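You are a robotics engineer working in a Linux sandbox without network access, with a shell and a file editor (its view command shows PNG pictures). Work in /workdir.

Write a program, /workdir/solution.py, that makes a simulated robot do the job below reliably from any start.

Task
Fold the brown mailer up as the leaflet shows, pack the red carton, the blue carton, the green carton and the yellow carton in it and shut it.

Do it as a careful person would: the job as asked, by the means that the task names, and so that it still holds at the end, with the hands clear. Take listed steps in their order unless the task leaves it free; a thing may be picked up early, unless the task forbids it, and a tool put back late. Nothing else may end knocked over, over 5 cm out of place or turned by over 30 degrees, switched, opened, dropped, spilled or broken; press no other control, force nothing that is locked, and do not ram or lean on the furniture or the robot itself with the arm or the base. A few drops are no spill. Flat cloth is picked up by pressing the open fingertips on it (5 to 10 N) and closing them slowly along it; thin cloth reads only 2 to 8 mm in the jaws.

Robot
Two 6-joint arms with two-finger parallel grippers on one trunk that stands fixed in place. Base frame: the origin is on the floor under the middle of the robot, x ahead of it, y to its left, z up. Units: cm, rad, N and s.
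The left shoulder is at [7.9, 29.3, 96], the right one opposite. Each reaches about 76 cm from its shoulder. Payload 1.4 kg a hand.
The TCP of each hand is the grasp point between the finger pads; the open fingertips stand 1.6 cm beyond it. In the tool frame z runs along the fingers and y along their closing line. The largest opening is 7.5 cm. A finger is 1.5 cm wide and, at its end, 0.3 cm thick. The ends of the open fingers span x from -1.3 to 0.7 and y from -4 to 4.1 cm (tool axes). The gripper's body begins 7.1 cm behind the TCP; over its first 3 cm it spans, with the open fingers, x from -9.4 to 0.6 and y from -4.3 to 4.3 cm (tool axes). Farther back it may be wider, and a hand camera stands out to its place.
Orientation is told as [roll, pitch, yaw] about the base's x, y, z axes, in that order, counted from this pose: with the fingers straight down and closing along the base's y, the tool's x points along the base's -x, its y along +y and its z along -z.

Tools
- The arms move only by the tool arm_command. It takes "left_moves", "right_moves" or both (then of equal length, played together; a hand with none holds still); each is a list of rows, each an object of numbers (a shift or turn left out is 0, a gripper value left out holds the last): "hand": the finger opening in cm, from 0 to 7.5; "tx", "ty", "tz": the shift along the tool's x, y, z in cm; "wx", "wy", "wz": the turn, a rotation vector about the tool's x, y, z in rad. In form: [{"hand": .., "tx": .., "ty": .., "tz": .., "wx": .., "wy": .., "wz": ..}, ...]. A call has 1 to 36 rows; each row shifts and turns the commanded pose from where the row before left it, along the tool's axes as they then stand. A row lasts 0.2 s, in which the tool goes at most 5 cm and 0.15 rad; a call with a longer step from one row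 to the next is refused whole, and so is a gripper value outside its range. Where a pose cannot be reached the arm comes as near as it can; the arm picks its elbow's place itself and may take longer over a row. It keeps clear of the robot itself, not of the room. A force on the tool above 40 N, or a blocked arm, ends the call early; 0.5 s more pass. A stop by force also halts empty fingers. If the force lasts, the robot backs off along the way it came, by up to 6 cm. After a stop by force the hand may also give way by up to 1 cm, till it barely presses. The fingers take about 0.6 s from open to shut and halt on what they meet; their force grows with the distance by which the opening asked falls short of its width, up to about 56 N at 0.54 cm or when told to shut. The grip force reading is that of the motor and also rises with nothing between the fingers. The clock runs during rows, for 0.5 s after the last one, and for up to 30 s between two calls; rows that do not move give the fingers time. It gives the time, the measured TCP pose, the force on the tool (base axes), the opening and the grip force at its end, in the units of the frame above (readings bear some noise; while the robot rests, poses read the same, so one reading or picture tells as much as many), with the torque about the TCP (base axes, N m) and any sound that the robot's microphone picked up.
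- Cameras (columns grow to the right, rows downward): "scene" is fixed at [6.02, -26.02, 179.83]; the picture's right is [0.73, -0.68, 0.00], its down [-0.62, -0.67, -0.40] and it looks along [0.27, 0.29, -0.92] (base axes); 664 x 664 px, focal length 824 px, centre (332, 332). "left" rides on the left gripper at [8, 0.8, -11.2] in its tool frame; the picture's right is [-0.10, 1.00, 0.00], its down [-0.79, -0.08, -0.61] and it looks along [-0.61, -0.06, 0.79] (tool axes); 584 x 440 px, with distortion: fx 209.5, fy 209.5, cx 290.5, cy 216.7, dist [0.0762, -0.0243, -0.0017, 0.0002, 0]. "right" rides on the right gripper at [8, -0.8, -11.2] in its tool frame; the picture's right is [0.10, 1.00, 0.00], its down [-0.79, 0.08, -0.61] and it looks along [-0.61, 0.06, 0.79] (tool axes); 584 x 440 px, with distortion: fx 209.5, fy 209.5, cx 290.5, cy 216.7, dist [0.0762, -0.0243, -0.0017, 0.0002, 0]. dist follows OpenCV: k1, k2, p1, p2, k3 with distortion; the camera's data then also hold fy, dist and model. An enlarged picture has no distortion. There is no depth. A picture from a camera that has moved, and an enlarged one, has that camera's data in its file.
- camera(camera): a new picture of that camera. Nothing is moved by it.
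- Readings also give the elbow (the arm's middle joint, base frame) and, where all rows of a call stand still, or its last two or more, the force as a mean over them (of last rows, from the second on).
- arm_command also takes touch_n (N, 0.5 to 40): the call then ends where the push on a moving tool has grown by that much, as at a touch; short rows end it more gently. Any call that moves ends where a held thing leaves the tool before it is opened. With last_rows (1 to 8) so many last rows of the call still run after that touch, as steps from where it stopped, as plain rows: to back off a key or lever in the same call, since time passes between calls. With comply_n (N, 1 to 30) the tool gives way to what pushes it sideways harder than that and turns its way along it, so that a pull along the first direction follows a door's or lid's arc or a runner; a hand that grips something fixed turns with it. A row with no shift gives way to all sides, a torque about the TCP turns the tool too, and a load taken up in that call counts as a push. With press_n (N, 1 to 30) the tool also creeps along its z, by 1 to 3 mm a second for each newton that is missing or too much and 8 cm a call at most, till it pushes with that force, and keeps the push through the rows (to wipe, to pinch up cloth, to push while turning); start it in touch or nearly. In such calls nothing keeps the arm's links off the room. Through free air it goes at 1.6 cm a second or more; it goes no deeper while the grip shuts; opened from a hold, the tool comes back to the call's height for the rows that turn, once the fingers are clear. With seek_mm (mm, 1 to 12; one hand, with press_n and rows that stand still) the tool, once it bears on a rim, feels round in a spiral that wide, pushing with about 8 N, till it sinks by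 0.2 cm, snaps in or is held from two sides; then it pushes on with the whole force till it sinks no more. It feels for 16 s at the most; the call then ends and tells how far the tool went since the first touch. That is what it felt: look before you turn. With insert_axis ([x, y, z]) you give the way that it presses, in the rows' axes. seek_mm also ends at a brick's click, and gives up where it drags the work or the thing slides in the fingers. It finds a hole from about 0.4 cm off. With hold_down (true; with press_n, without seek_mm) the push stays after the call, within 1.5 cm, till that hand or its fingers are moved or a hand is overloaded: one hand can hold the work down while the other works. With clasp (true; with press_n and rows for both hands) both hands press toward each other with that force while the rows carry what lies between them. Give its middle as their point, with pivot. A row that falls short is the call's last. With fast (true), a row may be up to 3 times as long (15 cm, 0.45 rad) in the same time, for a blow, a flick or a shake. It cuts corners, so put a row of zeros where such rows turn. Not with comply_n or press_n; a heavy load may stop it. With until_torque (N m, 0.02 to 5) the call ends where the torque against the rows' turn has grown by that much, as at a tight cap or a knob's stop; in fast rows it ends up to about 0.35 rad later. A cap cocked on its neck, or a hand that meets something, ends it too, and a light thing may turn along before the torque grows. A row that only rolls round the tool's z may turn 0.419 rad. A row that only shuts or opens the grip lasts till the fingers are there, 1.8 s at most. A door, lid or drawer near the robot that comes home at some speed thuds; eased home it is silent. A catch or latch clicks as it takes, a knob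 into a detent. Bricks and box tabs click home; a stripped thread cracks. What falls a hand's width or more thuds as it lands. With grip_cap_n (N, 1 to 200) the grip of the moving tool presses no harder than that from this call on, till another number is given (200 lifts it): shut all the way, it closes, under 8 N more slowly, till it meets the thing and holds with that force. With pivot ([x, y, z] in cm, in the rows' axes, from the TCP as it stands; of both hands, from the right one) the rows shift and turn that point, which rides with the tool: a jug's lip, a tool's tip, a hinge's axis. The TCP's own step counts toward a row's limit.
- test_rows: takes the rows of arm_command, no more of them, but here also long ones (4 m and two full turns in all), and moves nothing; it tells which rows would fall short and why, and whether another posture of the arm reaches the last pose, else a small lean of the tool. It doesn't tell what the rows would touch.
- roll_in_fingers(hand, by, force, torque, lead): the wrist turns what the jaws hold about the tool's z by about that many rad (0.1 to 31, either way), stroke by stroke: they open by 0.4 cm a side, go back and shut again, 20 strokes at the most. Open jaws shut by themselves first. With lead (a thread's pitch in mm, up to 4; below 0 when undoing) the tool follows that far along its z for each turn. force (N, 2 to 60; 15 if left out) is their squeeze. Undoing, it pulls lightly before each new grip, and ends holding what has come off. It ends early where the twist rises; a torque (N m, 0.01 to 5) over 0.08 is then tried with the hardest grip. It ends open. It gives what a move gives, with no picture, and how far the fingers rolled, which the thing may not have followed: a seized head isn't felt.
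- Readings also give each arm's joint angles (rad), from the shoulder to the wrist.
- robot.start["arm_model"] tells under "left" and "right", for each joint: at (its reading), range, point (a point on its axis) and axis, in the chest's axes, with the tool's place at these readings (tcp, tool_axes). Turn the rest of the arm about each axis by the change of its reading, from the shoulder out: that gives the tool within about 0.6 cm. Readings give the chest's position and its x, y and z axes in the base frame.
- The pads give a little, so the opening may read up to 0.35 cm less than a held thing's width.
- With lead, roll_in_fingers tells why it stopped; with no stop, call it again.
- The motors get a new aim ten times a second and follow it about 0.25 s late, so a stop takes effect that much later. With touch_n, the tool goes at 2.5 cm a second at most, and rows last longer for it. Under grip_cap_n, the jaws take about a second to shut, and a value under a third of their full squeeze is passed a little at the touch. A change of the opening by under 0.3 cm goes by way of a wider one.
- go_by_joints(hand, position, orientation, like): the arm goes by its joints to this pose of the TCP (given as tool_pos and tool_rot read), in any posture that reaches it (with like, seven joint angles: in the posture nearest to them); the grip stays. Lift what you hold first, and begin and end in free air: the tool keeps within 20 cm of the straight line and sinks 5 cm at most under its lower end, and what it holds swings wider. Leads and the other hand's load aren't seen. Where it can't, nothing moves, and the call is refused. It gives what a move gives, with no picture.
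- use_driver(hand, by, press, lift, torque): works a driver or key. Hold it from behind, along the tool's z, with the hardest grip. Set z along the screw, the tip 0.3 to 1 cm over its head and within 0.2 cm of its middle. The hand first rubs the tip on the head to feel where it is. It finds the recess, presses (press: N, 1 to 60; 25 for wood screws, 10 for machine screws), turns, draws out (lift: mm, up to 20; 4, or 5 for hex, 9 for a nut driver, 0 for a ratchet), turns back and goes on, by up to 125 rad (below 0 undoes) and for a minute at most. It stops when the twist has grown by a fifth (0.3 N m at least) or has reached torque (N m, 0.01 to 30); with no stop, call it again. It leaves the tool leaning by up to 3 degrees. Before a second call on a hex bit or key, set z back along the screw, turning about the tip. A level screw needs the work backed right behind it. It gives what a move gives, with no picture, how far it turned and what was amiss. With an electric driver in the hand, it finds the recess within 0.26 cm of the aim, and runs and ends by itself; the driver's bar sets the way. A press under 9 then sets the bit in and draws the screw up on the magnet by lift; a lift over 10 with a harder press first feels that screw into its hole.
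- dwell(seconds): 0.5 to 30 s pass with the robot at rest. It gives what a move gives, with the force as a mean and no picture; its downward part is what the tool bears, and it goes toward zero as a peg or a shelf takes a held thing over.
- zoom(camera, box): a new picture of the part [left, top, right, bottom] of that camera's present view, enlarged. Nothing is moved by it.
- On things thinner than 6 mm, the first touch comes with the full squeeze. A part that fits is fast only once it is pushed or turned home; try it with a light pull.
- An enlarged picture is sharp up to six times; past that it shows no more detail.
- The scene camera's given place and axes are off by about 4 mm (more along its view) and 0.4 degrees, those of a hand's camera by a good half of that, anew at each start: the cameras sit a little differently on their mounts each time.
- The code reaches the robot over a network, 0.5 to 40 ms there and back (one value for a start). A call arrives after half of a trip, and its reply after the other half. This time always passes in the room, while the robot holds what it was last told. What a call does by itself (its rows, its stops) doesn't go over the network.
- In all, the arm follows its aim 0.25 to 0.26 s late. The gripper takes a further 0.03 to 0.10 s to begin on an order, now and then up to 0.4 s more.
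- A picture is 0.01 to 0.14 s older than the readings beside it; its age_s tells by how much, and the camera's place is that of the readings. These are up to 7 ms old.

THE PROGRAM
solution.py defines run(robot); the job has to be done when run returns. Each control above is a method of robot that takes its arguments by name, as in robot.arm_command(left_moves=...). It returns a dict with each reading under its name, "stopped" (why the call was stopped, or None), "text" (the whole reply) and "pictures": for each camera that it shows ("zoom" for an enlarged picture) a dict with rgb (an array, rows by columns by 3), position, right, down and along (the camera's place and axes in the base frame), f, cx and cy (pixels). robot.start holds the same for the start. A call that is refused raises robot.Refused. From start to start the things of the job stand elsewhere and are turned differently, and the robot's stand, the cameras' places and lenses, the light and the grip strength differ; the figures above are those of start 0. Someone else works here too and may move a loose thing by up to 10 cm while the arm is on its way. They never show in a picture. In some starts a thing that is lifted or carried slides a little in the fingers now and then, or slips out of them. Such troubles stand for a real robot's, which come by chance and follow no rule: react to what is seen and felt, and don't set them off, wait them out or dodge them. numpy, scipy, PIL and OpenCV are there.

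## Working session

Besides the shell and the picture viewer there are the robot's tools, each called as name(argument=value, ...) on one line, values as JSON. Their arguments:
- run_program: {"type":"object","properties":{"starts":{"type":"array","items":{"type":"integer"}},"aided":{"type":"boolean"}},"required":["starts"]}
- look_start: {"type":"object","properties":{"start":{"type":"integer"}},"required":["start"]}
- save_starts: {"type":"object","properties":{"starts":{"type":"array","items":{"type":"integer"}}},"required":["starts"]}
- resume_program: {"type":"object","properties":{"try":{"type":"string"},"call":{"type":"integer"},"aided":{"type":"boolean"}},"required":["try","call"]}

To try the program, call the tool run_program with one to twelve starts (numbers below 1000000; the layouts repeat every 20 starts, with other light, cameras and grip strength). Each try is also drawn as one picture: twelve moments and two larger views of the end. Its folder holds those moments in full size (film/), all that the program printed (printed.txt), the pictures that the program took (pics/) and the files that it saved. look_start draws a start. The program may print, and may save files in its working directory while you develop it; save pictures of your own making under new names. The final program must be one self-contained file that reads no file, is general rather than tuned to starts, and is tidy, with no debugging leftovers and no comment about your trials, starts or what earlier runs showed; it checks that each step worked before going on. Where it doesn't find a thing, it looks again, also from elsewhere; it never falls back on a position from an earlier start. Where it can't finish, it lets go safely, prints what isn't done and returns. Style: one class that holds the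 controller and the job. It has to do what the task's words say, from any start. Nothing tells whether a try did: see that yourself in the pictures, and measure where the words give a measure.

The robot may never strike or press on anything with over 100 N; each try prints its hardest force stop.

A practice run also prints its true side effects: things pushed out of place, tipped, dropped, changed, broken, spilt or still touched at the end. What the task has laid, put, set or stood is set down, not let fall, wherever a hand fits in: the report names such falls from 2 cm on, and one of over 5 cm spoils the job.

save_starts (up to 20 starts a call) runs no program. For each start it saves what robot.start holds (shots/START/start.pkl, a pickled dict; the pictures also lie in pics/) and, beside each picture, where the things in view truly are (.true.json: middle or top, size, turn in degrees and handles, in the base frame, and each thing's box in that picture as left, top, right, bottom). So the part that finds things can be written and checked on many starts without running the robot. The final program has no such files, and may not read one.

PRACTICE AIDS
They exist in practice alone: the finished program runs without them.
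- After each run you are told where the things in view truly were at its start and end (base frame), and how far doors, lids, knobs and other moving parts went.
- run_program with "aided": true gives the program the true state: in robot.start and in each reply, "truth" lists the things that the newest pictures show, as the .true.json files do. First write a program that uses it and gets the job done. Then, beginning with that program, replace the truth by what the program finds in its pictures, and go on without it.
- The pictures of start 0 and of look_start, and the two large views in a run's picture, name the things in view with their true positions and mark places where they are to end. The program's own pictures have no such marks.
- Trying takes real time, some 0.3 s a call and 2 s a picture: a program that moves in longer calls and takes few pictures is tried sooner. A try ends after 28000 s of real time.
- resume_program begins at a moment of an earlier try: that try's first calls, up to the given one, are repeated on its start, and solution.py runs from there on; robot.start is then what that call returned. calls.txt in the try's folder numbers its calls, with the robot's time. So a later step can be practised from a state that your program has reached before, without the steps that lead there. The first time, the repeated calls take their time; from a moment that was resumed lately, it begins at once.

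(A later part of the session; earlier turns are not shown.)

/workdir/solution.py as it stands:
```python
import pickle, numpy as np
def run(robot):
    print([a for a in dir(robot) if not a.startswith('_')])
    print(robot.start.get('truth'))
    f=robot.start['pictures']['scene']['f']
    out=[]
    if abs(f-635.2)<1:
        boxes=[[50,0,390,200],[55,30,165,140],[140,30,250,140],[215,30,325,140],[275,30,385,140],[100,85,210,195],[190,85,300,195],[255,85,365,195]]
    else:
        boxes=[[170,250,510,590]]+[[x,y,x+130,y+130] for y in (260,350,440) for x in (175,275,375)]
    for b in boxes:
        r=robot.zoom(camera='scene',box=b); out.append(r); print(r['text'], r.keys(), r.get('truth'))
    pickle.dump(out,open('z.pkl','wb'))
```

run_program(starts=[5,19], aided=true)

```text
start 5: the program ran to its end; ended at 0 s after 8 calls; force stops 0; side effects: none; picture: runs/002_start5/film.png
truly, at the start (base frame, cm): brown mailer middle [28.4, 12.2, 74.1], turned -108.0 degrees; red carton middle [43.8, 31.5, 75.0], turned 138.0 degrees; brown mailer inside top [28.8, 12.1, 74.3], turned -108.0 degrees; blue carton middle [54.0, -16.3, 75.0], turned 176.0 degrees; green carton middle [52.7, 26.7, 75.0], turned -38.0 degrees; yellow carton middle [39.6, -14.4, 75.0], turned -95.0 degrees; brown mailer left wall top middle [33.0, 26.1, 74.1], turned to -0.0 degrees (shut 90.0, open 0.0); brown mailer left outer wall middle [32.1, 23.2, 74.1], turned to -0.0 degrees (shut 90.0, open 0.0); brown mailer left inner wall middle [34.0, 29.0, 74.1], turned to -0.0 degrees (shut 90.0, open 0.0); brown mailer left front ear middle [24.4, 24.8, 74.1], turned to -0.0 degrees (shut 90.0, open 0.0); brown mailer left back ear middle [39.1, 19.9, 74.1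], turned to 0.0 degrees (shut 90.0, open 0.0); brown mailer front wall middle [20.9, 14.7, 74.1], turned to 0.0 degrees (shut 90.0, open 0.0); brown mailer back wall middle [35.9, 9.7, 74.1], turned to -0.0 degrees (shut 90.0, open 0.0); brown mailer left lid wing middle [46.3, 16.4, 74.1], turned to 0.0 degrees (shut 90.0, open 0.0); brown mailer lid middle [43.2, 7.2, 74.1], turned to -0.0 degrees (shut 90.0, open 0.0); brown mailer right front ear middle [17.6, 4.5, 74.1], turned to -0.0 degrees (shut 90.0, open 0.0)
truly, at the end (base frame, cm): brown mailer middle [28.4, 12.2, 74.1], turned -108.0 degrees; red carton middle [43.8, 31.5, 75.0], turned 138.0 degrees; brown mailer inside top [28.8, 12.1, 74.3], turned -108.0 degrees; blue carton middle [54.0, -16.3, 75.0], turned 176.0 degrees; green carton middle [52.7, 26.7, 75.0], turned -38.0 degrees; yellow carton middle [39.6, -14.4, 75.0], turned -95.0 degrees; brown mailer left wall top middle [33.0, 26.1, 74.1], turned to -0.0 degrees (shut 90.0, open 0.0); brown mailer left outer wall middle [32.1, 23.2, 74.1], turned to -0.0 degrees (shut 90.0, open 0.0); brown mailer left inner wall middle [34.0, 29.0, 74.1], turned to -0.0 degrees (shut 90.0, open 0.0); brown mailer left front ear middle [24.4, 24.8, 74.1], turned to -0.0 degrees (shut 90.0, open 0.0); brown mailer left back ear middle [39.1, 19.9, 74.1], turned to 0.0 degrees (shut 90.0, open 0.0); brown mailer front wall middle [20.9, 14.7, 74.1], turned to 0.0 degrees (shut 90.0, open 0.0); brown mailer back wall middle [35.9, 9.7, 74.1], turned to -0.0 degrees (shut 90.0, open 0.0); brown mailer left lid wing middle [46.3, 16.4, 74.1], turned to 0.0 degrees (shut 90.0, open 0.0); brown mailer lid middle [43.2, 7.2, 74.1], turned to -0.0 degrees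 (shut 90.0, open 0.0); brown mailer right front ear middle [17.6, 4.5, 74.1], turned to -0.0 degrees (shut 90.0, open 0.0)
truly, parts that move: brown mailer left wall top turns from 90 (shut) to 0 (open) degrees: -0 at the start, -0 to -0 on the way, -0 at the end; brown mailer left outer wall turns from 90 (shut) to 0 (open) degrees: -0 at the start, -0 to -0 on the way, -0 at the end; brown mailer left inner wall turns from 90 (shut) to 0 (open) degrees: -0 at the start, -0 to -0 on the way, -0 at the end; brown mailer left front ear turns from 90 (shut) to 0 (open) degrees: -0 at the start, -0 to -0 on the way, -0 at the end; brown mailer left back ear turns from 90 (shut) to 0 (open) degrees: 0 at the start, 0 to 0 on the way, 0 at the end; brown mailer front wall turns from 90 (shut) to 0 (open) degrees: 0 at the start, 0 to 0 on the way, 0 at the end; brown mailer back wall turns from 90 (shut) to 0 (open) degrees: -0 at the start, -0 to -0 on the way, -0 at the end; brown mailer left lid wing turns from 90 (shut) to 0 (open) degrees: 0 at the start, 0 to 0 on the way, 0 at the end
4.0, 76.0]}, {'name': 'brown mailer inside', 'top': [28.8, 12.1, 74.3], 'size': [13.2, 7.6], 'yaw': -108.0}, {'name': 'blue carton', 'centre': [54.0, -16.3, 75.0], 'size': [6.2, 3.2, 2.0], 'yaw': 176.0, 'tilt': 0, 'foot_top_z': [74.0, 76.0]}, {'name': 'green carton', 'centre': [52.7, 26.7, 75.0], 'size': [6.2, 3.2, 2.0], 'yaw': -38.0, 'tilt': 0, 'foot_top_z': [74.0, 76.0]}, {'name': 'yellow carton', 'centre': [39.6, -14.4, 75.0], 'size': [6.2, 3.2, 2.0], 'yaw': -95.0, 'tilt': 0, 'foot_top_z': [74.0, 76.0]}, {'name': 'brown mailer left wall top', 'centre': [33.0, 26.1, 74.1], 'moves': 'turns', 'axis': [0.95, -0.32, 0.0], 'pivot': [32.9, 25.8, 74.1], 'now': -0.0, 'shut_open': [90.0, 0.0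]}, {'name': 'brown mailer left outer wall', 'centre': [32.1, 23.2, 74.1], 'moves': 'turns', 'axis': [0.95, -0.32, 0.0], 'pivot': [31.2, 20.6, 74.1], 'now': -0.0, 'shut_open': [90.0, 0.0]}, {'name': 'brown mailer left inner wall', 'centre': [34.0, 29.0, 74.1], 'handles': [[34.6, 30.8, 74.1]], 'moves': 'turns', 'axis': [0.95, -0.32, 0.0], 'pivot': [33.1, 26.4, 74.1], 'now': -0.0, 'shut_open': [90.0, 0.0]}, {'name': 'brown mailer left front ear', 'centre': [24.4, 24.8, 74.1], 'handles': [[25.3, 26.3, 74.1]], 'moves': 'turns', 'axis': [0.95, -0.32, 0.0], 'pivot': [23.5, 22.8, 74.1], 'now': -0.0, 'shut_open': [90.0, 0.0]}, {'name': 'brown mailer left back ear', 'centre': [39.1, 19.9, 74.1], 'handles': [[39.3, 21.7, 74.1]], 'moves': 'turns', 'axis': [0.95, -0.32, 0.0], 'pivot': [38.6, 17.7, 74.1], 'now': 0.0, 'shut_open': [90.0, 0.0]}, {'name': 'brown mailer front wall', 'centre': [20.9, 14.7, 74.1], 'moves': 'turns', 'axis': [0.32, 0.95, 0.0], 'pivot': [23.5, 13.8, 74.1], 'now': 0.0, 'shut_open': [90.0, 0.0]}, {'name': 'brown mailer back wall', 'centre': [35.9, 9.7, 74.1], 'moves': 'turns', 'axis': [-0.32, -0.95, 0.0], 'pivot': [33.3, 10.6, 74.1], 'now': -0.0, 'shut_open': [90.0, 0.0]}, {'name': 'brown mailer left lid wing', 'centre': [46.3, 16.4, 74.1], 'handles': [[47.9, 17.8, 74.1]], 'moves': 'turns', 'axis': [0.95, -0.32, 0.0], 'pivot': [45.5, 14.6, 74.1], 'now': 0.0, 'shut_open': [90.0, 0.0]}, {'name': 'brown mailer lid', 'centre': [43.2, 7.2, 74.1], 'moves': 'turns', 'axis': [-0.32, -0.95, 0.0], 'pivot': [38.5, 8.8, 74.1], 'now': -0.0, 'shut_open': [90.0, 0.0]}, {'name': 'brown mailer right front ear', 'centre': [17.6, 4.5, 74.1], 'handles': [[17.4, 2.7, 74.1]], 'moves': 'turns', 'axis': [-0.95, 0.32, 0.0], 'pivot': [18.1, 6.7, 74.1], 'now': -0.0, 'shut_open': [90.0, 0.0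]}]

start 19: the program ran to its end; ended at 0 s after 10 calls; force stops 0; side effects: none; picture: runs/002_start19/film.png
truly, at the start (base frame, cm): brown mailer middle [29.7, -9.1, 74.1], turned -85.0 degrees; red carton middle [41.4, 10.7, 75.0], turned 49.0 degrees; brown mailer inside top [30.1, -9.0, 74.3], turned -85.0 degrees; blue carton middle [55.4, -19.9, 75.0], turned 113.0 degrees; green carton middle [52.7, 12.2, 75.0], turned -22.0 degrees; yellow carton middle [45.1, -26.6, 75.0], turned -92.0 degrees; brown mailer right wall top middle [31.1, -23.7, 74.1], turned to -0.0 degrees (shut 90.0, open 0.0); brown mailer right outer wall middle [30.8, -20.6, 74.1], turned to -0.0 degrees (shut 90.0, open 0.0); brown mailer right inner wall middle [31.4, -26.7, 74.1], turned to -0.0 degrees (shut 90.0, open 0.0); brown mailer right back ear middle [38.5, -19.0, 74.1], turned to 0.0 degrees (shut 90.0, open 0.0); brown mailer right front ear middle [23.0, -20.5, 74.1], turned to -0.0 degrees (shut 90.0, open 0.0); brown mailer right lid wing middle [46.3, -17.2, 74.1], turned to 0.0 degrees (shut 90.0, open 0.0); brown mailer back wall middle [37.6, -8.3, 74.1], turned to -0.0 degrees (shut 90.0, open 0.0); brown mailer front wall middle [21.9, -9.8, 74.1], turned to 0.0 degrees (shut 90.0, open 0.0); brown mailer lid middle [45.3, -7.6, 74.1], turned to -0.0 degrees (shut 90.0, open 0.0); brown mailer left back ear middle [36.5, 2.3, 74.1], turned to 0.0 degrees (shut 90.0, open 0.0)
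truly, at the end (base frame, cm): brown mailer middle [29.7, -9.1, 74.1], turned -85.0 degrees; red carton middle [41.4, 10.7, 75.0], turned 49.0 degrees; brown mailer inside top [30.1, -9.0, 74.3], turned -85.0 degrees; blue carton middle [55.4, -19.9, 75.0], turned 113.0 degrees; green carton middle [52.7, 12.2, 75.0], turned -22.0 degrees; yellow carton middle [45.1, -26.6, 75.0], turned -92.0 degrees; brown mailer right wall top middle [31.1, -23.7, 74.1], turned to -0.0 degrees (shut 90.0, open 0.0); brown mailer right outer wall middle [30.8, -20.6, 74.1], turned to -0.0 degrees (shut 90.0, open 0.0); brown mailer right inner wall middle [31.4, -26.7, 74.1], turned to -0.0 degrees (shut 90.0, open 0.0); brown mailer right back ear middle [38.5, -19.0, 74.1], turned to 0.0 degrees (shut 90.0, open 0.0); brown mailer right front ear middle [23.0, -20.5, 74.1], turned to -0.0 degrees (shut 90.0, open 0.0); brown mailer right lid wing middle [46.3, -17.2, 74.1], turned to 0.0 degrees (shut 90.0, open 0.0); brown mailer back wall middle [37.6, -8.3, 74.1], turned to -0.0 degrees (shut 90.0, open 0.0); brown mailer front wall middle [21.9, -9.8, 74.1], turned to 0.0 degrees (shut 90.0, open 0.0); brown mailer lid middle [45.3, -7.6, 74.1], turned to -0.0 degrees (shut 90.0, open 0.0); brown mailer left back ear middle [36.5, 2.3, 74.1], turned to 0.0 degrees (shut 90.0, open 0.0)
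truly, parts that move: brown mailer right wall top turns from 90 (shut) to 0 (open) degrees: -0 at the start, -0 to -0 on the way, -0 at the end; brown mailer right outer wall turns from 90 (shut) to 0 (open) degrees: -0 at the start, -0 to -0 on the way, -0 at the end; brown mailer right inner wall turns from 90 (shut) to 0 (open) degrees: -0 at the start, -0 to -0 on the way, -0 at the end; brown mailer right back ear turns from 90 (shut) to 0 (open) degrees: 0 at the start, 0 to 0 on the way, 0 at the end; brown mailer right front ear turns from 90 (shut) to 0 (open) degrees: -0 at the start, -0 to -0 on the way, -0 at the end; brown mailer right lid wing turns from 90 (shut) to 0 (open) degrees: 0 at the start, 0 to 0 on the way, 0 at the end; brown mailer back wall turns from 90 (shut) to 0 (open) degrees: -0 at the start, -0 to -0 on the way, -0 at the end; brown mailer front wall turns from 90 (shut) to 0 (open) degrees: 0 at the start, 0 to 0 on the way, 0 at the end
name': 'brown mailer inside', 'top': [30.1, -9.0, 74.3], 'size': [13.2, 7.6], 'yaw': -85.0}, {'name': 'blue carton', 'centre': [55.4, -19.9, 75.0], 'size': [6.2, 3.2, 2.0], 'yaw': 113.0, 'tilt': 0, 'foot_top_z': [74.0, 76.0]}, {'name': 'green carton', 'centre': [52.7, 12.2, 75.0], 'size': [6.2, 3.2, 2.0], 'yaw': -22.0, 'tilt': 0, 'foot_top_z': [74.0, 76.0]}, {'name': 'yellow carton', 'centre': [45.1, -26.6, 75.0], 'size': [6.2, 3.2, 2.0], 'yaw': -92.0, 'tilt': 0, 'foot_top_z': [74.0, 76.0]}, {'name': 'brown mailer right wall top', 'centre': [31.1, -23.7, 74.1], 'moves': 'turns', 'axis': [-1.0, -0.09, 0.0], 'pivot': [31.1, -23.3, 74.1], 'now': -0.0, 'shut_open': [90.0, 0.0]}, {'name': 'brown mailer right outer wall', 'centre': [30.8, -20.6, 74.1], 'moves': 'turns', 'axis': [-1.0, -0.09, 0.0], 'pivot':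 [30.6, -17.9, 74.1], 'now': -0.0, 'shut_open': [90.0, 0.0]}, {'name': 'brown mailer right inner wall', 'centre': [31.4, -26.7, 74.1], 'handles': [[31.6, -28.6, 74.1]], 'moves': 'turns', 'axis': [-1.0, -0.09, 0.0], 'pivot': [31.2, -24.0, 74.1], 'now': -0.0, 'shut_open': [90.0, 0.0]}, {'name': 'brown mailer right back ear', 'centre': [38.5, -19.0, 74.1], 'handles': [[38.3, -20.8, 74.1]], 'moves': 'turns', 'axis': [-1.0, -0.09, 0.0], 'pivot': [38.5, -16.8, 74.1], 'now': 0.0, 'shut_open': [90.0, 0.0]}, {'name': 'brown mailer right front ear', 'centre': [23.0, -20.5, 74.1], 'handles': [[23.6, -22.2, 74.1]], 'moves': 'turns', 'axis': [-1.0, -0.09, 0.0], 'pivot': [22.6, -18.3, 74.1], 'now': -0.0, 'shut_open': [90.0, 0.0]}, {'name': 'brown mailer right lid wing', 'centre': [46.3, -17.2, 74.1], 'handles': [[47.5, -19.0, 74.1]], 'moves': 'turns', 'axis': [-1.0, -0.09, 0.0], 'pivot': [45.9, -15.3, 74.1], 'now': 0.0, 'shut_open': [90.0, 0.0]}, {'name': 'brown mailer back wall', 'centre': [37.6, -8.3, 74.1], 'moves': 'turns', 'axis': [0.09, -1.0, 0.0], 'pivot': [34.9, -8.6, 74.1], 'now': -0.0, 'shut_open': [90.0, 0.0]}, {'name': 'brown mailer front wall', 'centre': [21.9, -9.8, 74.1], 'moves': 'turns', 'axis': [-0.09, 1.0, 0.0], 'pivot': [24.6, -9.6, 74.1], 'now': 0.0, 'shut_open': [90.0, 0.0]}, {'name': 'brown mailer lid', 'centre': [45.3, -7.6, 74.1], 'moves': 'turns', 'axis': [0.09, -1.0, 0.0], 'pivot': [40.4, -8.1, 74.1], 'now': -0.0, 'shut_open': [90.0, 0.0]}, {'name': 'brown mailer left back ear', 'centre': [36.5, 2.3, 74.1], 'handles': [[35.9, 4.0, 74.1]], 'moves': 'turns', 'axis': [1.0, 0.09, 0.0], 'pivot': [36.9, 0.1, 74.1], 'now': 0.0, 'shut_open': [90.0, 0.0]}]
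```

```bash
cd /workdir; ls -R runs | head -120; head -c 1500 runs/002_start5/printed.txt; cat runs/002_start5/calls.txt; python3 -c "
import pickle
o=pickle.load(open('runs/002_start5/z.pkl','rb'))
r=o[1]
print(r.keys()); print(r['text']); print({a:(b if a!='rgb' else b.shape) for a,b in r['pictures']['zoom'].items()})"
```

```text
runs:
002_start19
002_start5

runs/002_start19:
calls.txt
film
film.png
pics
printed.txt
solution.py
z.pkl

runs/002_start19/film:
00_0s.png
01_0s.png
02_0s.png
03_0s.png
04_0s.png
05_0s.png
06_0s.png
07_0s.png
08_0s.png
09_0s.png
10_0s.png
11_0s.png

runs/002_start19/pics:
000_left.json
000_left.png
000_right.json
000_right.png
000_scene.json
000_scene.png
001_zoom.json
001_zoom.png
002_zoom.json
002_zoom.png
003_zoom.json
003_zoom.png
004_zoom.json
004_zoom.png
005_zoom.json
005_zoom.png
006_zoom.json
006_zoom.png
007_zoom.json
007_zoom.png
008_zoom.json
008_zoom.png
009_zoom.json
009_zoom.png
010_zoom.json
010_zoom.png

runs/002_start5:
calls.txt
film
film.png
pics
printed.txt
solution.py
z.pkl

runs/002_start5/film:
00_0s.png
01_0s.png
02_0s.png
03_0s.png
04_0s.png
05_0s.png
06_0s.png
07_0s.png
08_0s.png
09_0s.png
10_0s.png
11_0s.png

runs/002_start5/pics:
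000_left.json
000_left.png
000_right.json
000_right.png
000_scene.json
000_scene.png
001_zoom.json
001_zoom.png
002_zoom.json
002_zoom.png
003_zoom.json
003_zoom.png
004_zoom.json
004_zoom.png
005_zoom.json
005_zoom.png
006_zoom.json
006_zoom.png
007_zoom.json
007_zoom.png
008_zoom.json
008_zoom.png
['Refused', 'start']
[{'name': 'brown mailer', 'centre': [28.4, 12.2, 74.1], 'size': [17.6, 10.3, 0.3], 'yaw': -108.0, 'tilt': 0, 'foot_top_z': [74.0, 74.3]}, {'name': 'red carton', 'centre': [43.8, 31.5, 75.0], 'size': [6.2, 3.2, 2.0], 'yaw': 138.0, 'tilt': 0, 'foot_top_z': [74.0, 76.0]}, {'name': 'brown mailer inside', 'top': [28.8, 12.1, 74.3], 'size': [13.2, 7.6], 'yaw': -108.0}, {'name': 'blue carton', 'centre': [54.0, -16.3, 75.0], 'size': [6.2, 3.2, 2.0], 'yaw': 176.0, 'tilt': 0, 'foot_top_z': [74.0, 76.0]}, {'name': 'green carton', 'centre': [52.7, 26.7, 75.0], 'size': [6.2, 3.2, 2.0], 'yaw': -38.0, 'tilt': 0, 'foot_top_z': [74.0, 76.0]}, {'name': 'yellow carton', 'centre': [39.6, -14.4, 75.0], 'size': [6.2, 3.2, 2.0], 'yaw': -95.0, 'tilt': 0, 'foot_top_z': [74.0, 76.0]}, {'name': 'brown mailer left wall top', 'centre': [33.0, 26.1, 74.1], 'moves': 'turns', 'axis': [0.95, -0.32, 0.0], 'pivot': [32.9, 25.8, 74.1], 'now': -0.0, 'shut_open': [90.0, 0.0]}, {'name': 'brown mailer left outer wall', 'centre': [32.1, 23.2, 74.1], 'moves': 'turns', 'axis': [0.95, -0.32, 0.0], 'pivot': [31.2, 20.6, 74.1], 'now': -0.0, 'shut_open': [90.0, 0.0]}, {'name': 'brown mailer left inner wall', 'centre': [34.0, 29.0, 74.1], 'handles': [[34.6, 30.8, 74.1]], 'moves': 'turns', 'axis': [0.95, -0.32, 0.0], 'pivot': [33.1, 26.4, 74.1], 'now': -0.0, 'shut_open': [90.0, 0.0]}, {'name': 'brown mailer left front ear', 'centre': [24.4, 24.8, 74.1], 'handles': [[25.3, 26.3, 74.1]], 'moves': 'turns',1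 0.0 s zoom
2 0.1 s zoom
3 0.1 s zoom
4 0.1 s zoom
5 0.2 s zoom
6 0.2 s zoom
7 0.2 s zoom
8 0.3 s zoom
dict_keys(['stopped', 'text', '6.04 times; it has an f, cx and cy of its own', 'truth', 'pictures'])
6.04 times; it has an f, cx and cy of its own
{'position': array([ 14.79,  -6.98, 178.92]), 'right': array([-0.0351, -0.9994,  0.    ]), 'down': array([-0.984 ,  0.0345, -0.1747]), 'along': array([ 0.1746, -0.0061, -0.9846]), 'f': 3834.5, 'cx': 1672.1, 'cy': 1823.0, 'age_s': 0.111, 'rgb': (664, 664, 3)}
```

View /workdir/runs/002_start5/pics/001_zoom.png

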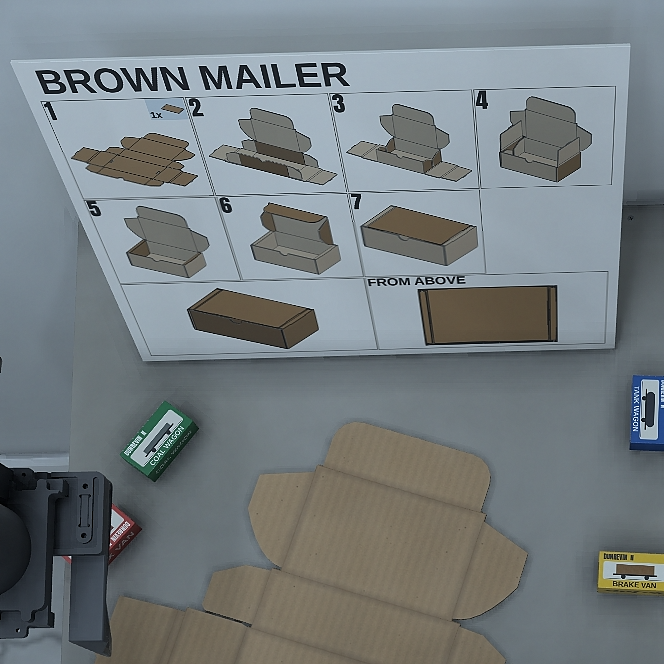

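```bash
cd /workdir; cat > dev/mont.py <<'E'
import sys
from PIL import Image, ImageDraw
def mont(files,out,cols=3,w=None):
    ims=[Image.open(f).convert('RGB') for f in files]
    w=w or max(i.width for i in ims)
    ims=[i.resize((w,int(i.height*w/i.width)),Image.LANCZOS) for i in ims]
    h=max(i.height for i in ims); rows=(len(ims)+cols-1)//cols
    W=Image.new('RGB',(cols*w,rows*h))
    for k,i in enumerate(ims):
        ImageDraw.Draw(i).text((3,3),'/'.join(files[k].split('/')[-3:]).replace('pics/',''),fill=(255,255,0))
        W.paste(i,((k%cols)*w,(k//cols)*h))
    W.save(out)
if __name__=='__main__':
    mont(sys.argv[4:],sys.argv[1],int(sys.argv[2]),int(sys.argv[3]))
E
python3 dev/mont.py dev/m.png 3 600 runs/002_start5/pics/00[235678]_zoom.png
```

```text
(no output)
```

View /workdir/dev/m.png

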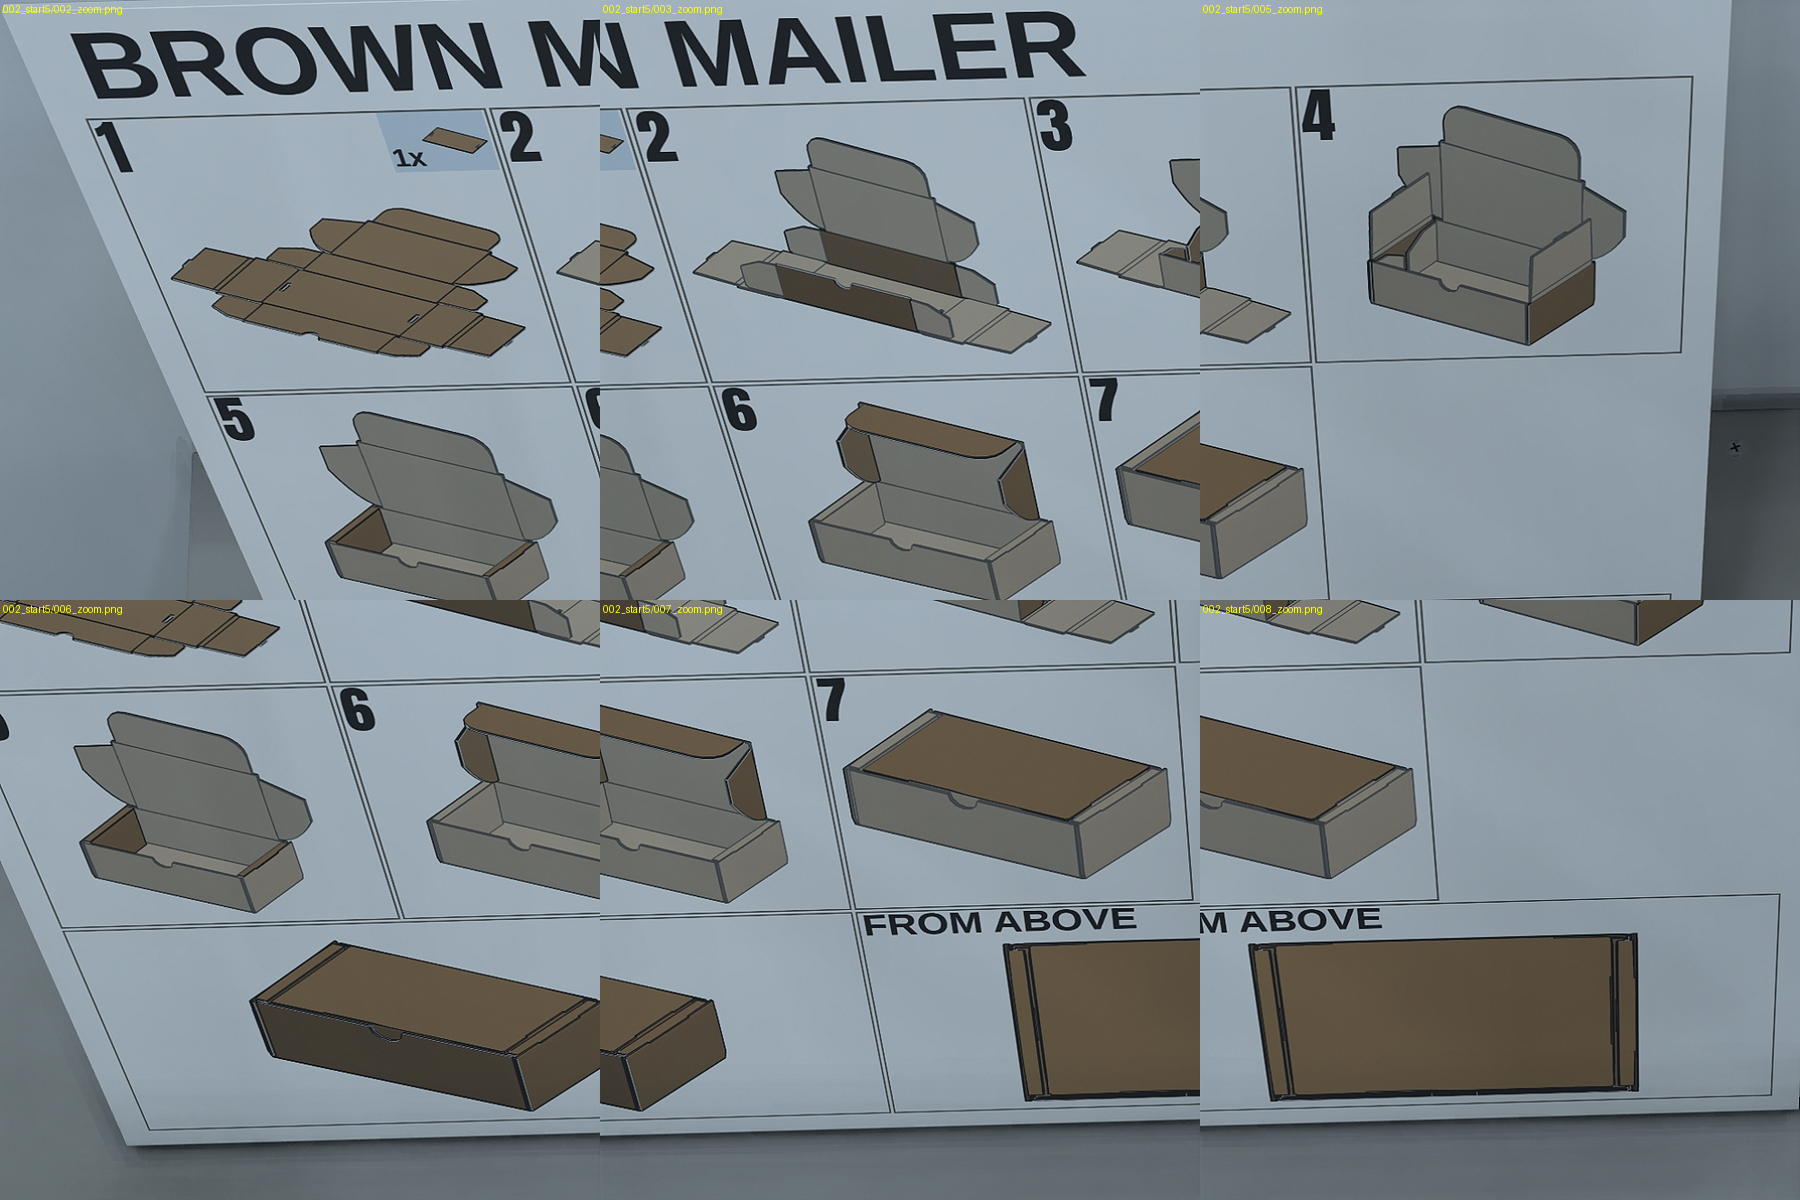

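View /workdir/runs/002_start19/pics/001_zoom.png

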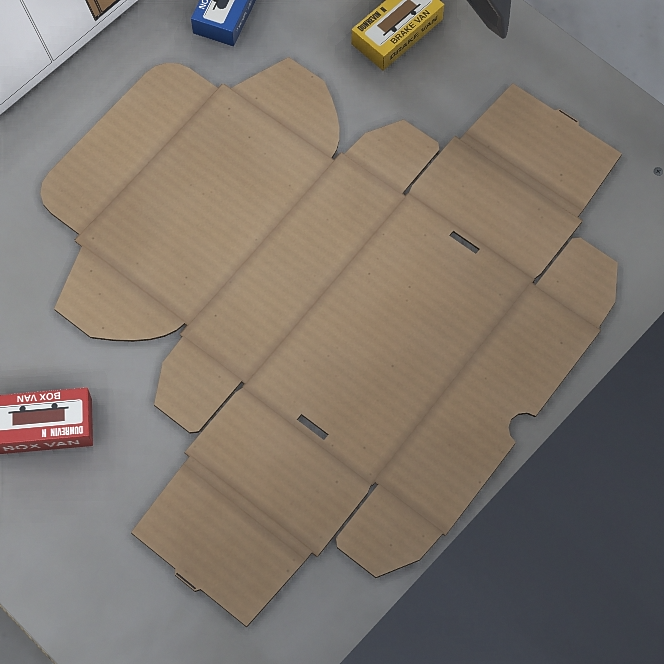

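```bash
cd /workdir; cat > dev/geo0.py <<'E'
import json,pickle,numpy as np,cv2,collections
# part pivots in mailer frame: u = toward lid, v = left
acc=collections.defaultdict(list)
for i in range(20):
    T={}
    for c in ['scene','left','right']:
        for t in json.load(open(f'shots/{i}/pics/000_{c}.true.json'))['things']: T[t['name']]=t
    m=T['brown mailer']; a=np.radians(m['yaw']+90); c=np.array(m['centre'][:2])
    R=np.array([[np.cos(a),np.sin(a)],[-np.sin(a),np.cos(a)]])
    for n,t in T.items():
        if 'moves' in t:
            row=[R@(np.array(p[:2])-c) for p in [t['pivot'],t['centre']]+t.get('handles',[])]
            row=np.array(row)
            if 'right' in n: row[:,1]*=-1
            acc[n[13:].replace('right','left')].append(row)
for n,v in acc.items(): print(n,len(v),np.mean(v,0).round(2).tolist())
o=pickle.load(open('runs/002_start19/z.pkl','rb'))
def rect(p,c,a,u0,u1,v0,v1,s,z=74.3):
    uu,vv=np.meshgrid(np.arange(u1,u0,-1/s),np.arange(v1,v0,-1/s),indexing='ij')
    P=np.stack([c[0]+uu*np.cos(a)-vv*np.sin(a),c[1]+uu*np.sin(a)+vv*np.cos(a),0*uu+z],-1)-p['position']
    d=P@p['along']; x=P@p['right']/d*p['f']+p['cx']-.5; y=P@p['down']/d*p['f']+p['cy']-.5
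    return cv2.remap(p['rgb'],x.astype('f4'),y.astype('f4'),cv2.INTER_CUBIC),(x>2)&(y>2)&(x<661)&(y<661)
W=None
for r in o:
    im,m=rect(r['pictures']['zoom'],(29.75,-9.07),np.radians(5.35),-12,27,-22,22,40)
    if W is None: W=im
    W[m]=im[m]
cv2.imwrite('dev/rect_raw.png',W[...,::-1])
for u in range(-12,28,2):
    cv2.line(W,(0,(27-u)*40),(1760,(27-u)*40),(0,255,255),1); cv2.putText(W,str(u),(0,(27-u)*40),0,.5,(255,255,0))
for v in range(-22,23,2):
    cv2.line(W,((22-v)*40,0),((22-v)*40,1560),(0,255,255),1); cv2.putText(W,str(v),((22-v)*40,12),0,.5,(255,255,0))
cv2.imwrite('dev/rect.png',W[...,::-1])
E
python3 dev/geo0.py; python3 -c "import mujoco; print(mujoco.__version__)"
```

```text
left inner wall 26 [[0.01, 15.0], [0.0, 17.68], [0.01, 19.61]]
left wall top 27 [[0.0, 14.33], [-0.01, 14.68]]
left back ear 18 [[7.97, 8.5], [7.76, 10.73], [7.38, 12.47]]
left outer wall 28 [[0.01, 8.83], [0.0, 11.6]]
left lid wing 15 [[15.49, 7.69], [15.71, 9.69], [16.77, 11.48]]
left front ear 29 [[-7.98, 8.49], [-7.76, 10.73], [-7.37, 12.44]]
back wall 13 [[5.16, 0.02], [7.92, 0.01]]
lid 9 [[10.68, 0.03], [15.64, 0.05]]
front wall 13 [[-5.14, -0.0], [-7.87, -0.0]]
tuck flap 2 [[20.67, 0.09], [23.07, 0.12], [24.67, 0.08]]
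3.10.0
```

View /workdir/dev/rect_raw.png

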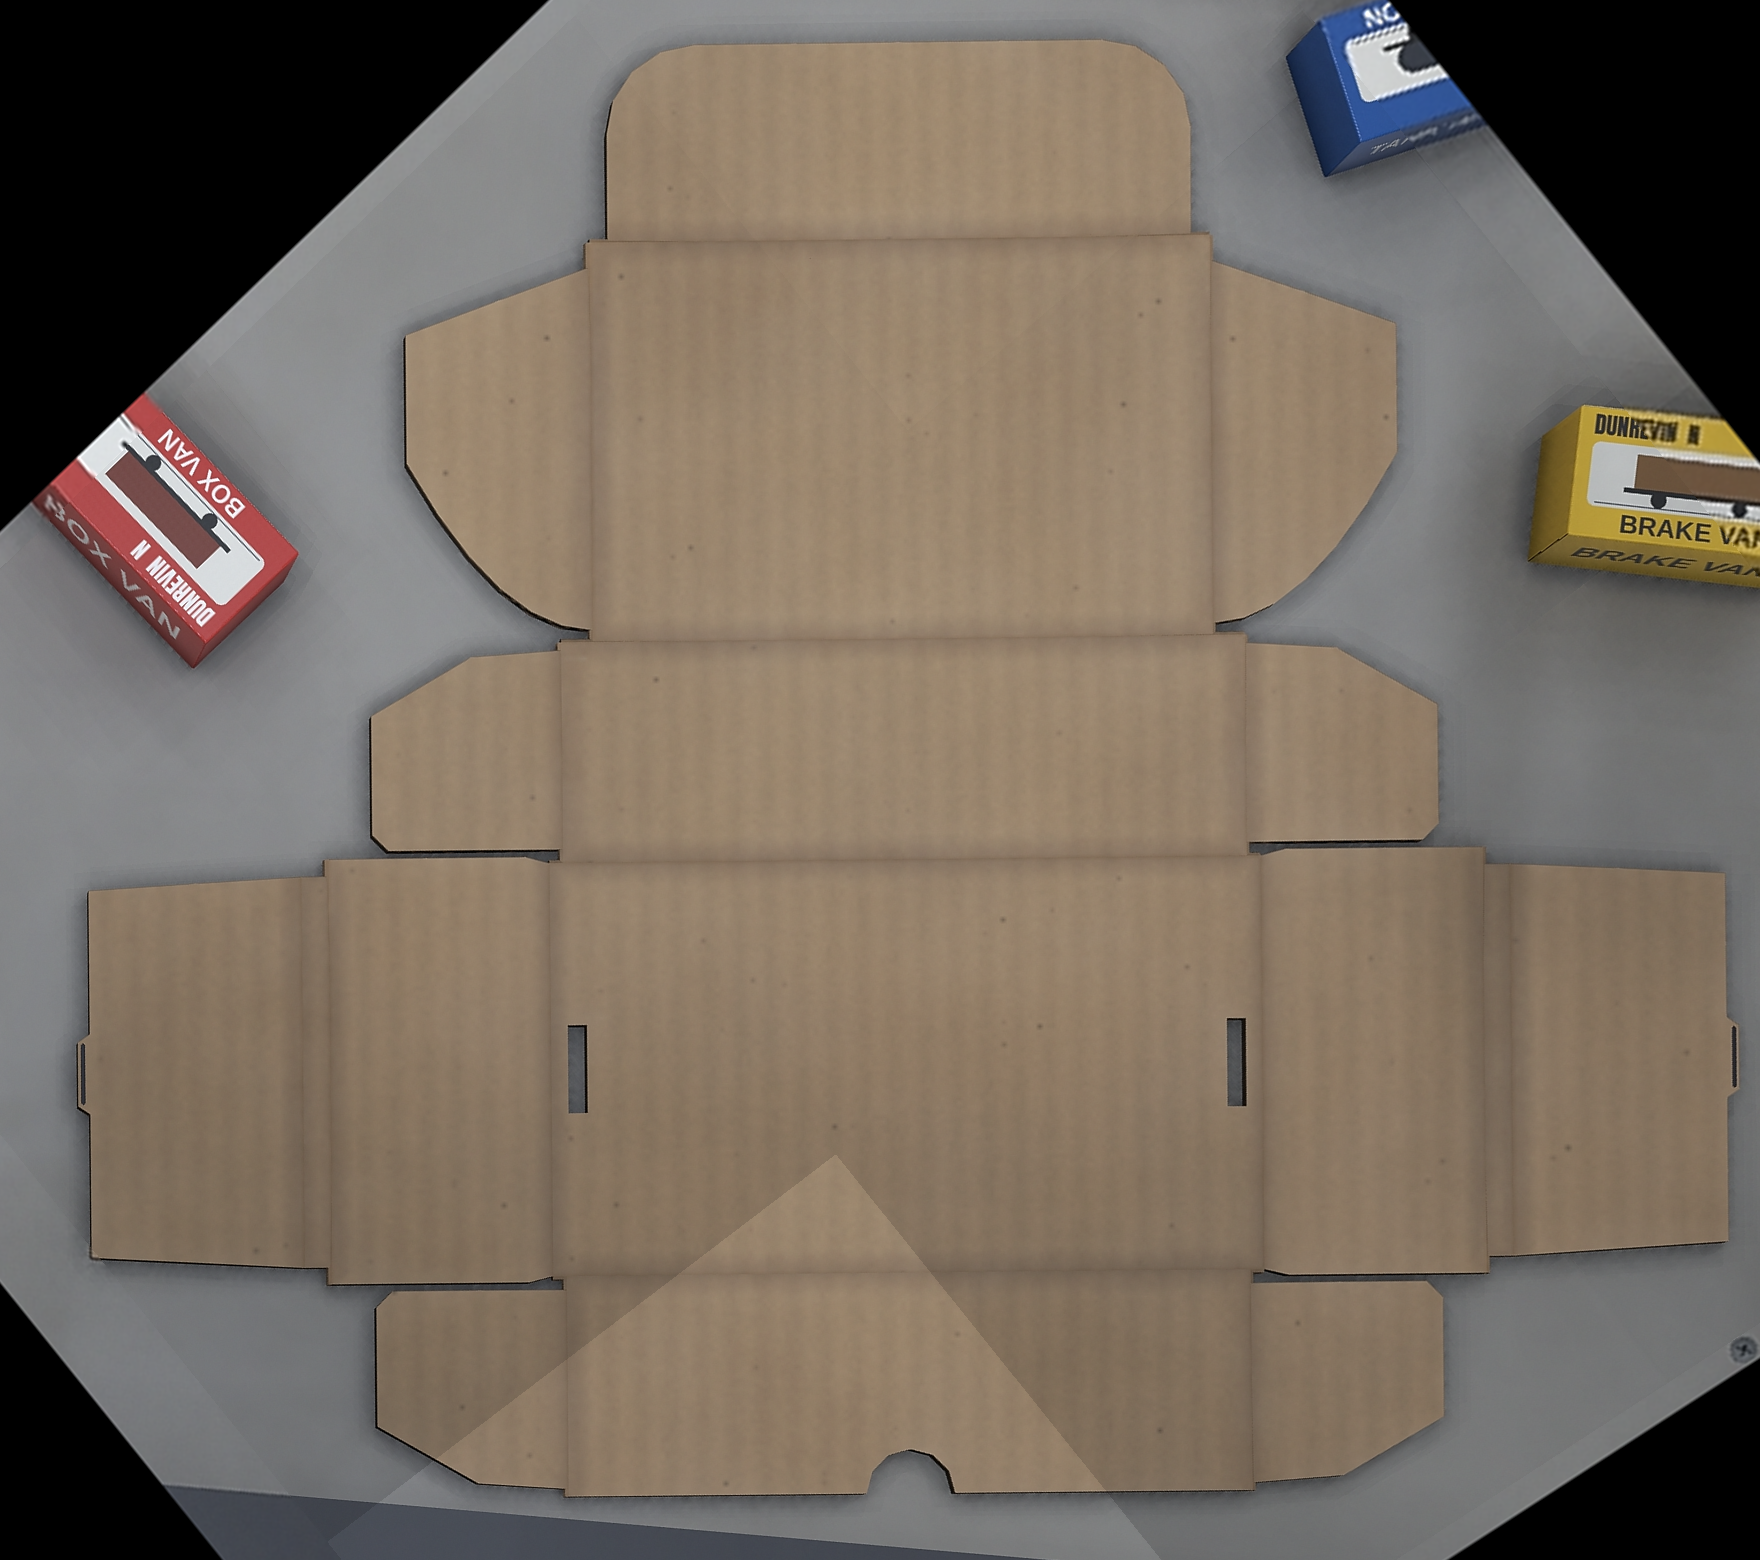

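```bash
cd /workdir; cat > dev/lib0.py <<'E'
import pickle, time, numpy as np, cv2
from scipy.spatial.transform import Rotation as Rot
R0=np.diag([-1.,1,-1])
def rpy(r): return Rot.from_euler('xyz',r).as_matrix()@R0
def rv(v): return Rot.from_rotvec(v).as_matrix()
def logr(R): return Rot.from_matrix(R).as_rotvec()
class Bot:
    def __init__(s,robot):
        s.r=robot; s.last=robot.start; s.log=open('log.txt','w'); s.rec=[]
        s.cmd={h:s.meas(h) for h in ('left','right')}
    def say(s,*a):
        print(*a,file=s.log,flush=True)
    def meas(s,h): return np.array(s.last[h+'_tool_pos'],float),rpy(s.last[h+'_tool_rot'])
    def rows(s,h,p,R,step=4.,n=None):
        p0,Ra=s.cmd[h]; w=logr(Ra.T@R)
        n=n or int(max(1,np.ceil(np.linalg.norm(p-p0)/step),np.ceil(np.linalg.norm(w)/.14)))
        out=[]
        for k in range(n):
            t=(Ra@rv(w*k/n)).T@(p-p0)/n
            out.append(dict(zip(('tx','ty','tz','wx','wy','wz'),map(float,[*t,*(w/n)]))))
        s.cmd[h]=(np.array(p,float),R)
        return out
    def go(s,h,p,R=None,hand=None,step=4.,**kw):
        R=s.cmd[h][1] if R is None else R
        rows=s.rows(h,np.array(p,float),R,step)
        if hand is not None: rows[0]['hand']=hand
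        for k in range(0,len(rows),36):
            s.last=s.r.arm_command(**{h+'_moves':rows[k:k+36]},**kw)
        s.note(h)
    def note(s,h):
        m=s.meas(h); c=s.cmd[h]; L=s.last
        s.say('t',L['t'],h,'cmd',c[0].round(2),'err',(m[0]-c[0]).round(2),np.degrees(logr(m[1]@c[1].T)).round(1),'F',L[h+'_contact_force'],'w',L[h+'_gripper_width'],L['stopped'],list(L.get('pictures',{})))
    def keep(s,r,tag=''):
        s.rec.append((tag,{k:v for k,v in s.last.items() if k!='pictures'},r)); return r
    def zoom(s,P,rad,tag=''):
        c=s.r.start['pictures']['scene']; d=np.array(P)-c['position']; z=d@c['along']
        x=d@c['right']/z*c['f']+c['cx']; y=d@c['down']/z*c['f']+c['cy']; q=min(331,rad/z*c['f'])
        x=np.clip(x,q,664-q); y=np.clip(y,q,664-q)
        return s.keep(s.r.zoom(camera='scene',box=[int(x-q),int(y-q),int(x+q),int(y+q)]),tag)
    def save(s): pickle.dump(s.rec,open('rec.pkl','wb'))
E
cat dev/lib0.py - > solution.py <<'E'
def run(robot):
    b=Bot(robot)
    t0=time.time()
    b.go('left',[35,35,92],R0); b.say(b.last['text']); b.say(b.last.keys(), time.time()-t0)
    for k in range(3): b.go('left',[35,35,92],R0)
    a0=np.arctan2(35-86.4,35+4.4)
    for hand in (7.5,0):
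        for yaw in (a0-np.pi/2+.2,a0-np.pi/4,a0,a0+np.pi/4,a0+np.pi/2,a0+.75*np.pi,a0+np.pi):
            b.go('left',[35,35,92],rpy([0,0,yaw]),hand=hand)
            b.zoom([35,35,99],15)
        b.keep(robot.camera(camera='left'))
    # tool seen square-on
    cam=robot.start['pictures']['scene']['position']; d=np.array([35,35,95])-cam; d/=np.linalg.norm(d)
    side=np.cross([0,0,1],d); side/=np.linalg.norm(side); tilt=rv(side*np.arcsin(-d[2]))
    for hand in (0,7.5):
      for yaw in (a0+np.pi,a0+np.pi/2,a0):
        b.go('left',[35,35,92],tilt@rpy([0,0,yaw]),hand=hand)
        b.zoom([35,35,99],15); b.zoom([35,35,94],6)
    r=robot.test_rows(left_moves=[dict(tx=-60.)]); b.say(r)
    r=robot.test_rows(left_moves=[dict(tx=-1.)]); b.say(r)
    b.say(time.time()-t0)
    b.save()
E
```

```text
(no output)
```

run_program(starts=[10])

```text
start 10: the program ran to its end; ended at 43 s after 54 calls; force stops 0; side effects: none; picture: runs/003_start10/film.png
truly, at the start (base frame, cm): brown mailer middle [41.6, 9.3, 74.1], turned -115.0 degrees; red carton middle [54.9, 30.6, 75.0], turned 147.0 degrees; brown mailer inside top [41.9, 9.1, 74.3], turned -115.0 degrees; blue carton middle [47.2, -12.3, 75.0], turned 166.0 degrees; green carton middle [58.8, 19.8, 75.0], turned -65.0 degrees; yellow carton middle [61.2, -12.1, 75.0], turned -148.0 degrees; brown mailer left front ear middle [39.0, 22.3, 74.1], turned to -0.0 degrees (shut 90.0, open 0.0); brown mailer left inner wall middle [48.9, 25.4, 74.1], turned to -0.0 degrees (shut 90.0, open 0.0); brown mailer left wall top middle [47.7, 22.6, 74.1], turned to -0.0 degrees (shut 90.0, open 0.0); brown mailer left outer wall middle [46.4, 19.8, 74.1], turned to -0.0 degrees (shut 90.0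, open 0.0)
truly, at the end (base frame, cm): brown mailer middle [41.6, 9.3, 74.1], turned -115.0 degrees; red carton middle [54.9, 30.6, 75.0], turned 147.0 degrees; brown mailer inside top [41.9, 9.1, 74.3], turned -115.0 degrees; blue carton middle [47.2, -12.3, 75.0], turned 166.0 degrees; green carton middle [58.8, 19.8, 75.0], turned -65.0 degrees; yellow carton middle [61.2, -12.1, 75.0], turned -148.0 degrees; brown mailer left front ear middle [39.0, 22.3, 74.1], turned to -0.0 degrees (shut 90.0, open 0.0); brown mailer left inner wall middle [48.9, 25.4, 74.1], turned to -0.0 degrees (shut 90.0, open 0.0); brown mailer left wall top middle [47.7, 22.6, 74.1], turned to -0.0 degrees (shut 90.0, open 0.0); brown mailer left outer wall middle [46.4, 19.8, 74.1], turned to -0.0 degrees (shut 90.0, open 0.0); brown mailer front wall middle [34.4, 12.5, 74.1], turned to 0.0 degrees (shut 90.0, open 0.0); brown mailer left back ear middle [53.1, 15.8, 74.1], turned to 0.0 degrees (shut 90.0, open 0.0); brown mailer back wall middle [48.8, 6.0, 74.1], turned to -0.0 degrees (shut 90.0, open 0.0); brown mailer right front ear middle [30.1, 2.7, 74.1], turned to -0.0 degrees (shut 90.0, open 0.0); brown mailer left lid wing middle [59.9, 11.6, 74.1], turned to 0.0 degrees (shut 90.0, open 0.0); brown mailer right outer wall middle [36.8, -1.3, 74.1], turned to -0.0 degrees (shut 90.0, open 0.0)
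truly, parts that move: brown mailer left front ear turns from 90 (shut) to 0 (open) degrees: -0 at the start, -0 to -0 on the way, -0 at the end; brown mailer left inner wall turns from 90 (shut) to 0 (open) degrees: -0 at the start, -0 to -0 on the way, -0 at the end; brown mailer left wall top turns from 90 (shut) to 0 (open) degrees: -0 at the start, -0 to -0 on the way, -0 at the end; brown mailer left outer wall turns from 90 (shut) to 0 (open) degrees: -0 at the start, -0 to -0 on the way, -0 at the end; brown mailer front wall turns from 90 (shut) to 0 (open) degrees: 0 at the start, 0 to 0 on the way, 0 at the end; brown mailer left back ear turns from 90 (shut) to 0 (open) degrees: 0 at the start, 0 to 0 on the way, 0 at the end; brown mailer back wall turns from 90 (shut) to 0 (open) degrees: -0 at the start, -0 to -0 on the way, -0 at the end; brown mailer right front ear turns from 90 (shut) to 0 (open) degrees: -0 at the start, -0 to -0 on the way, -0 at the end
```

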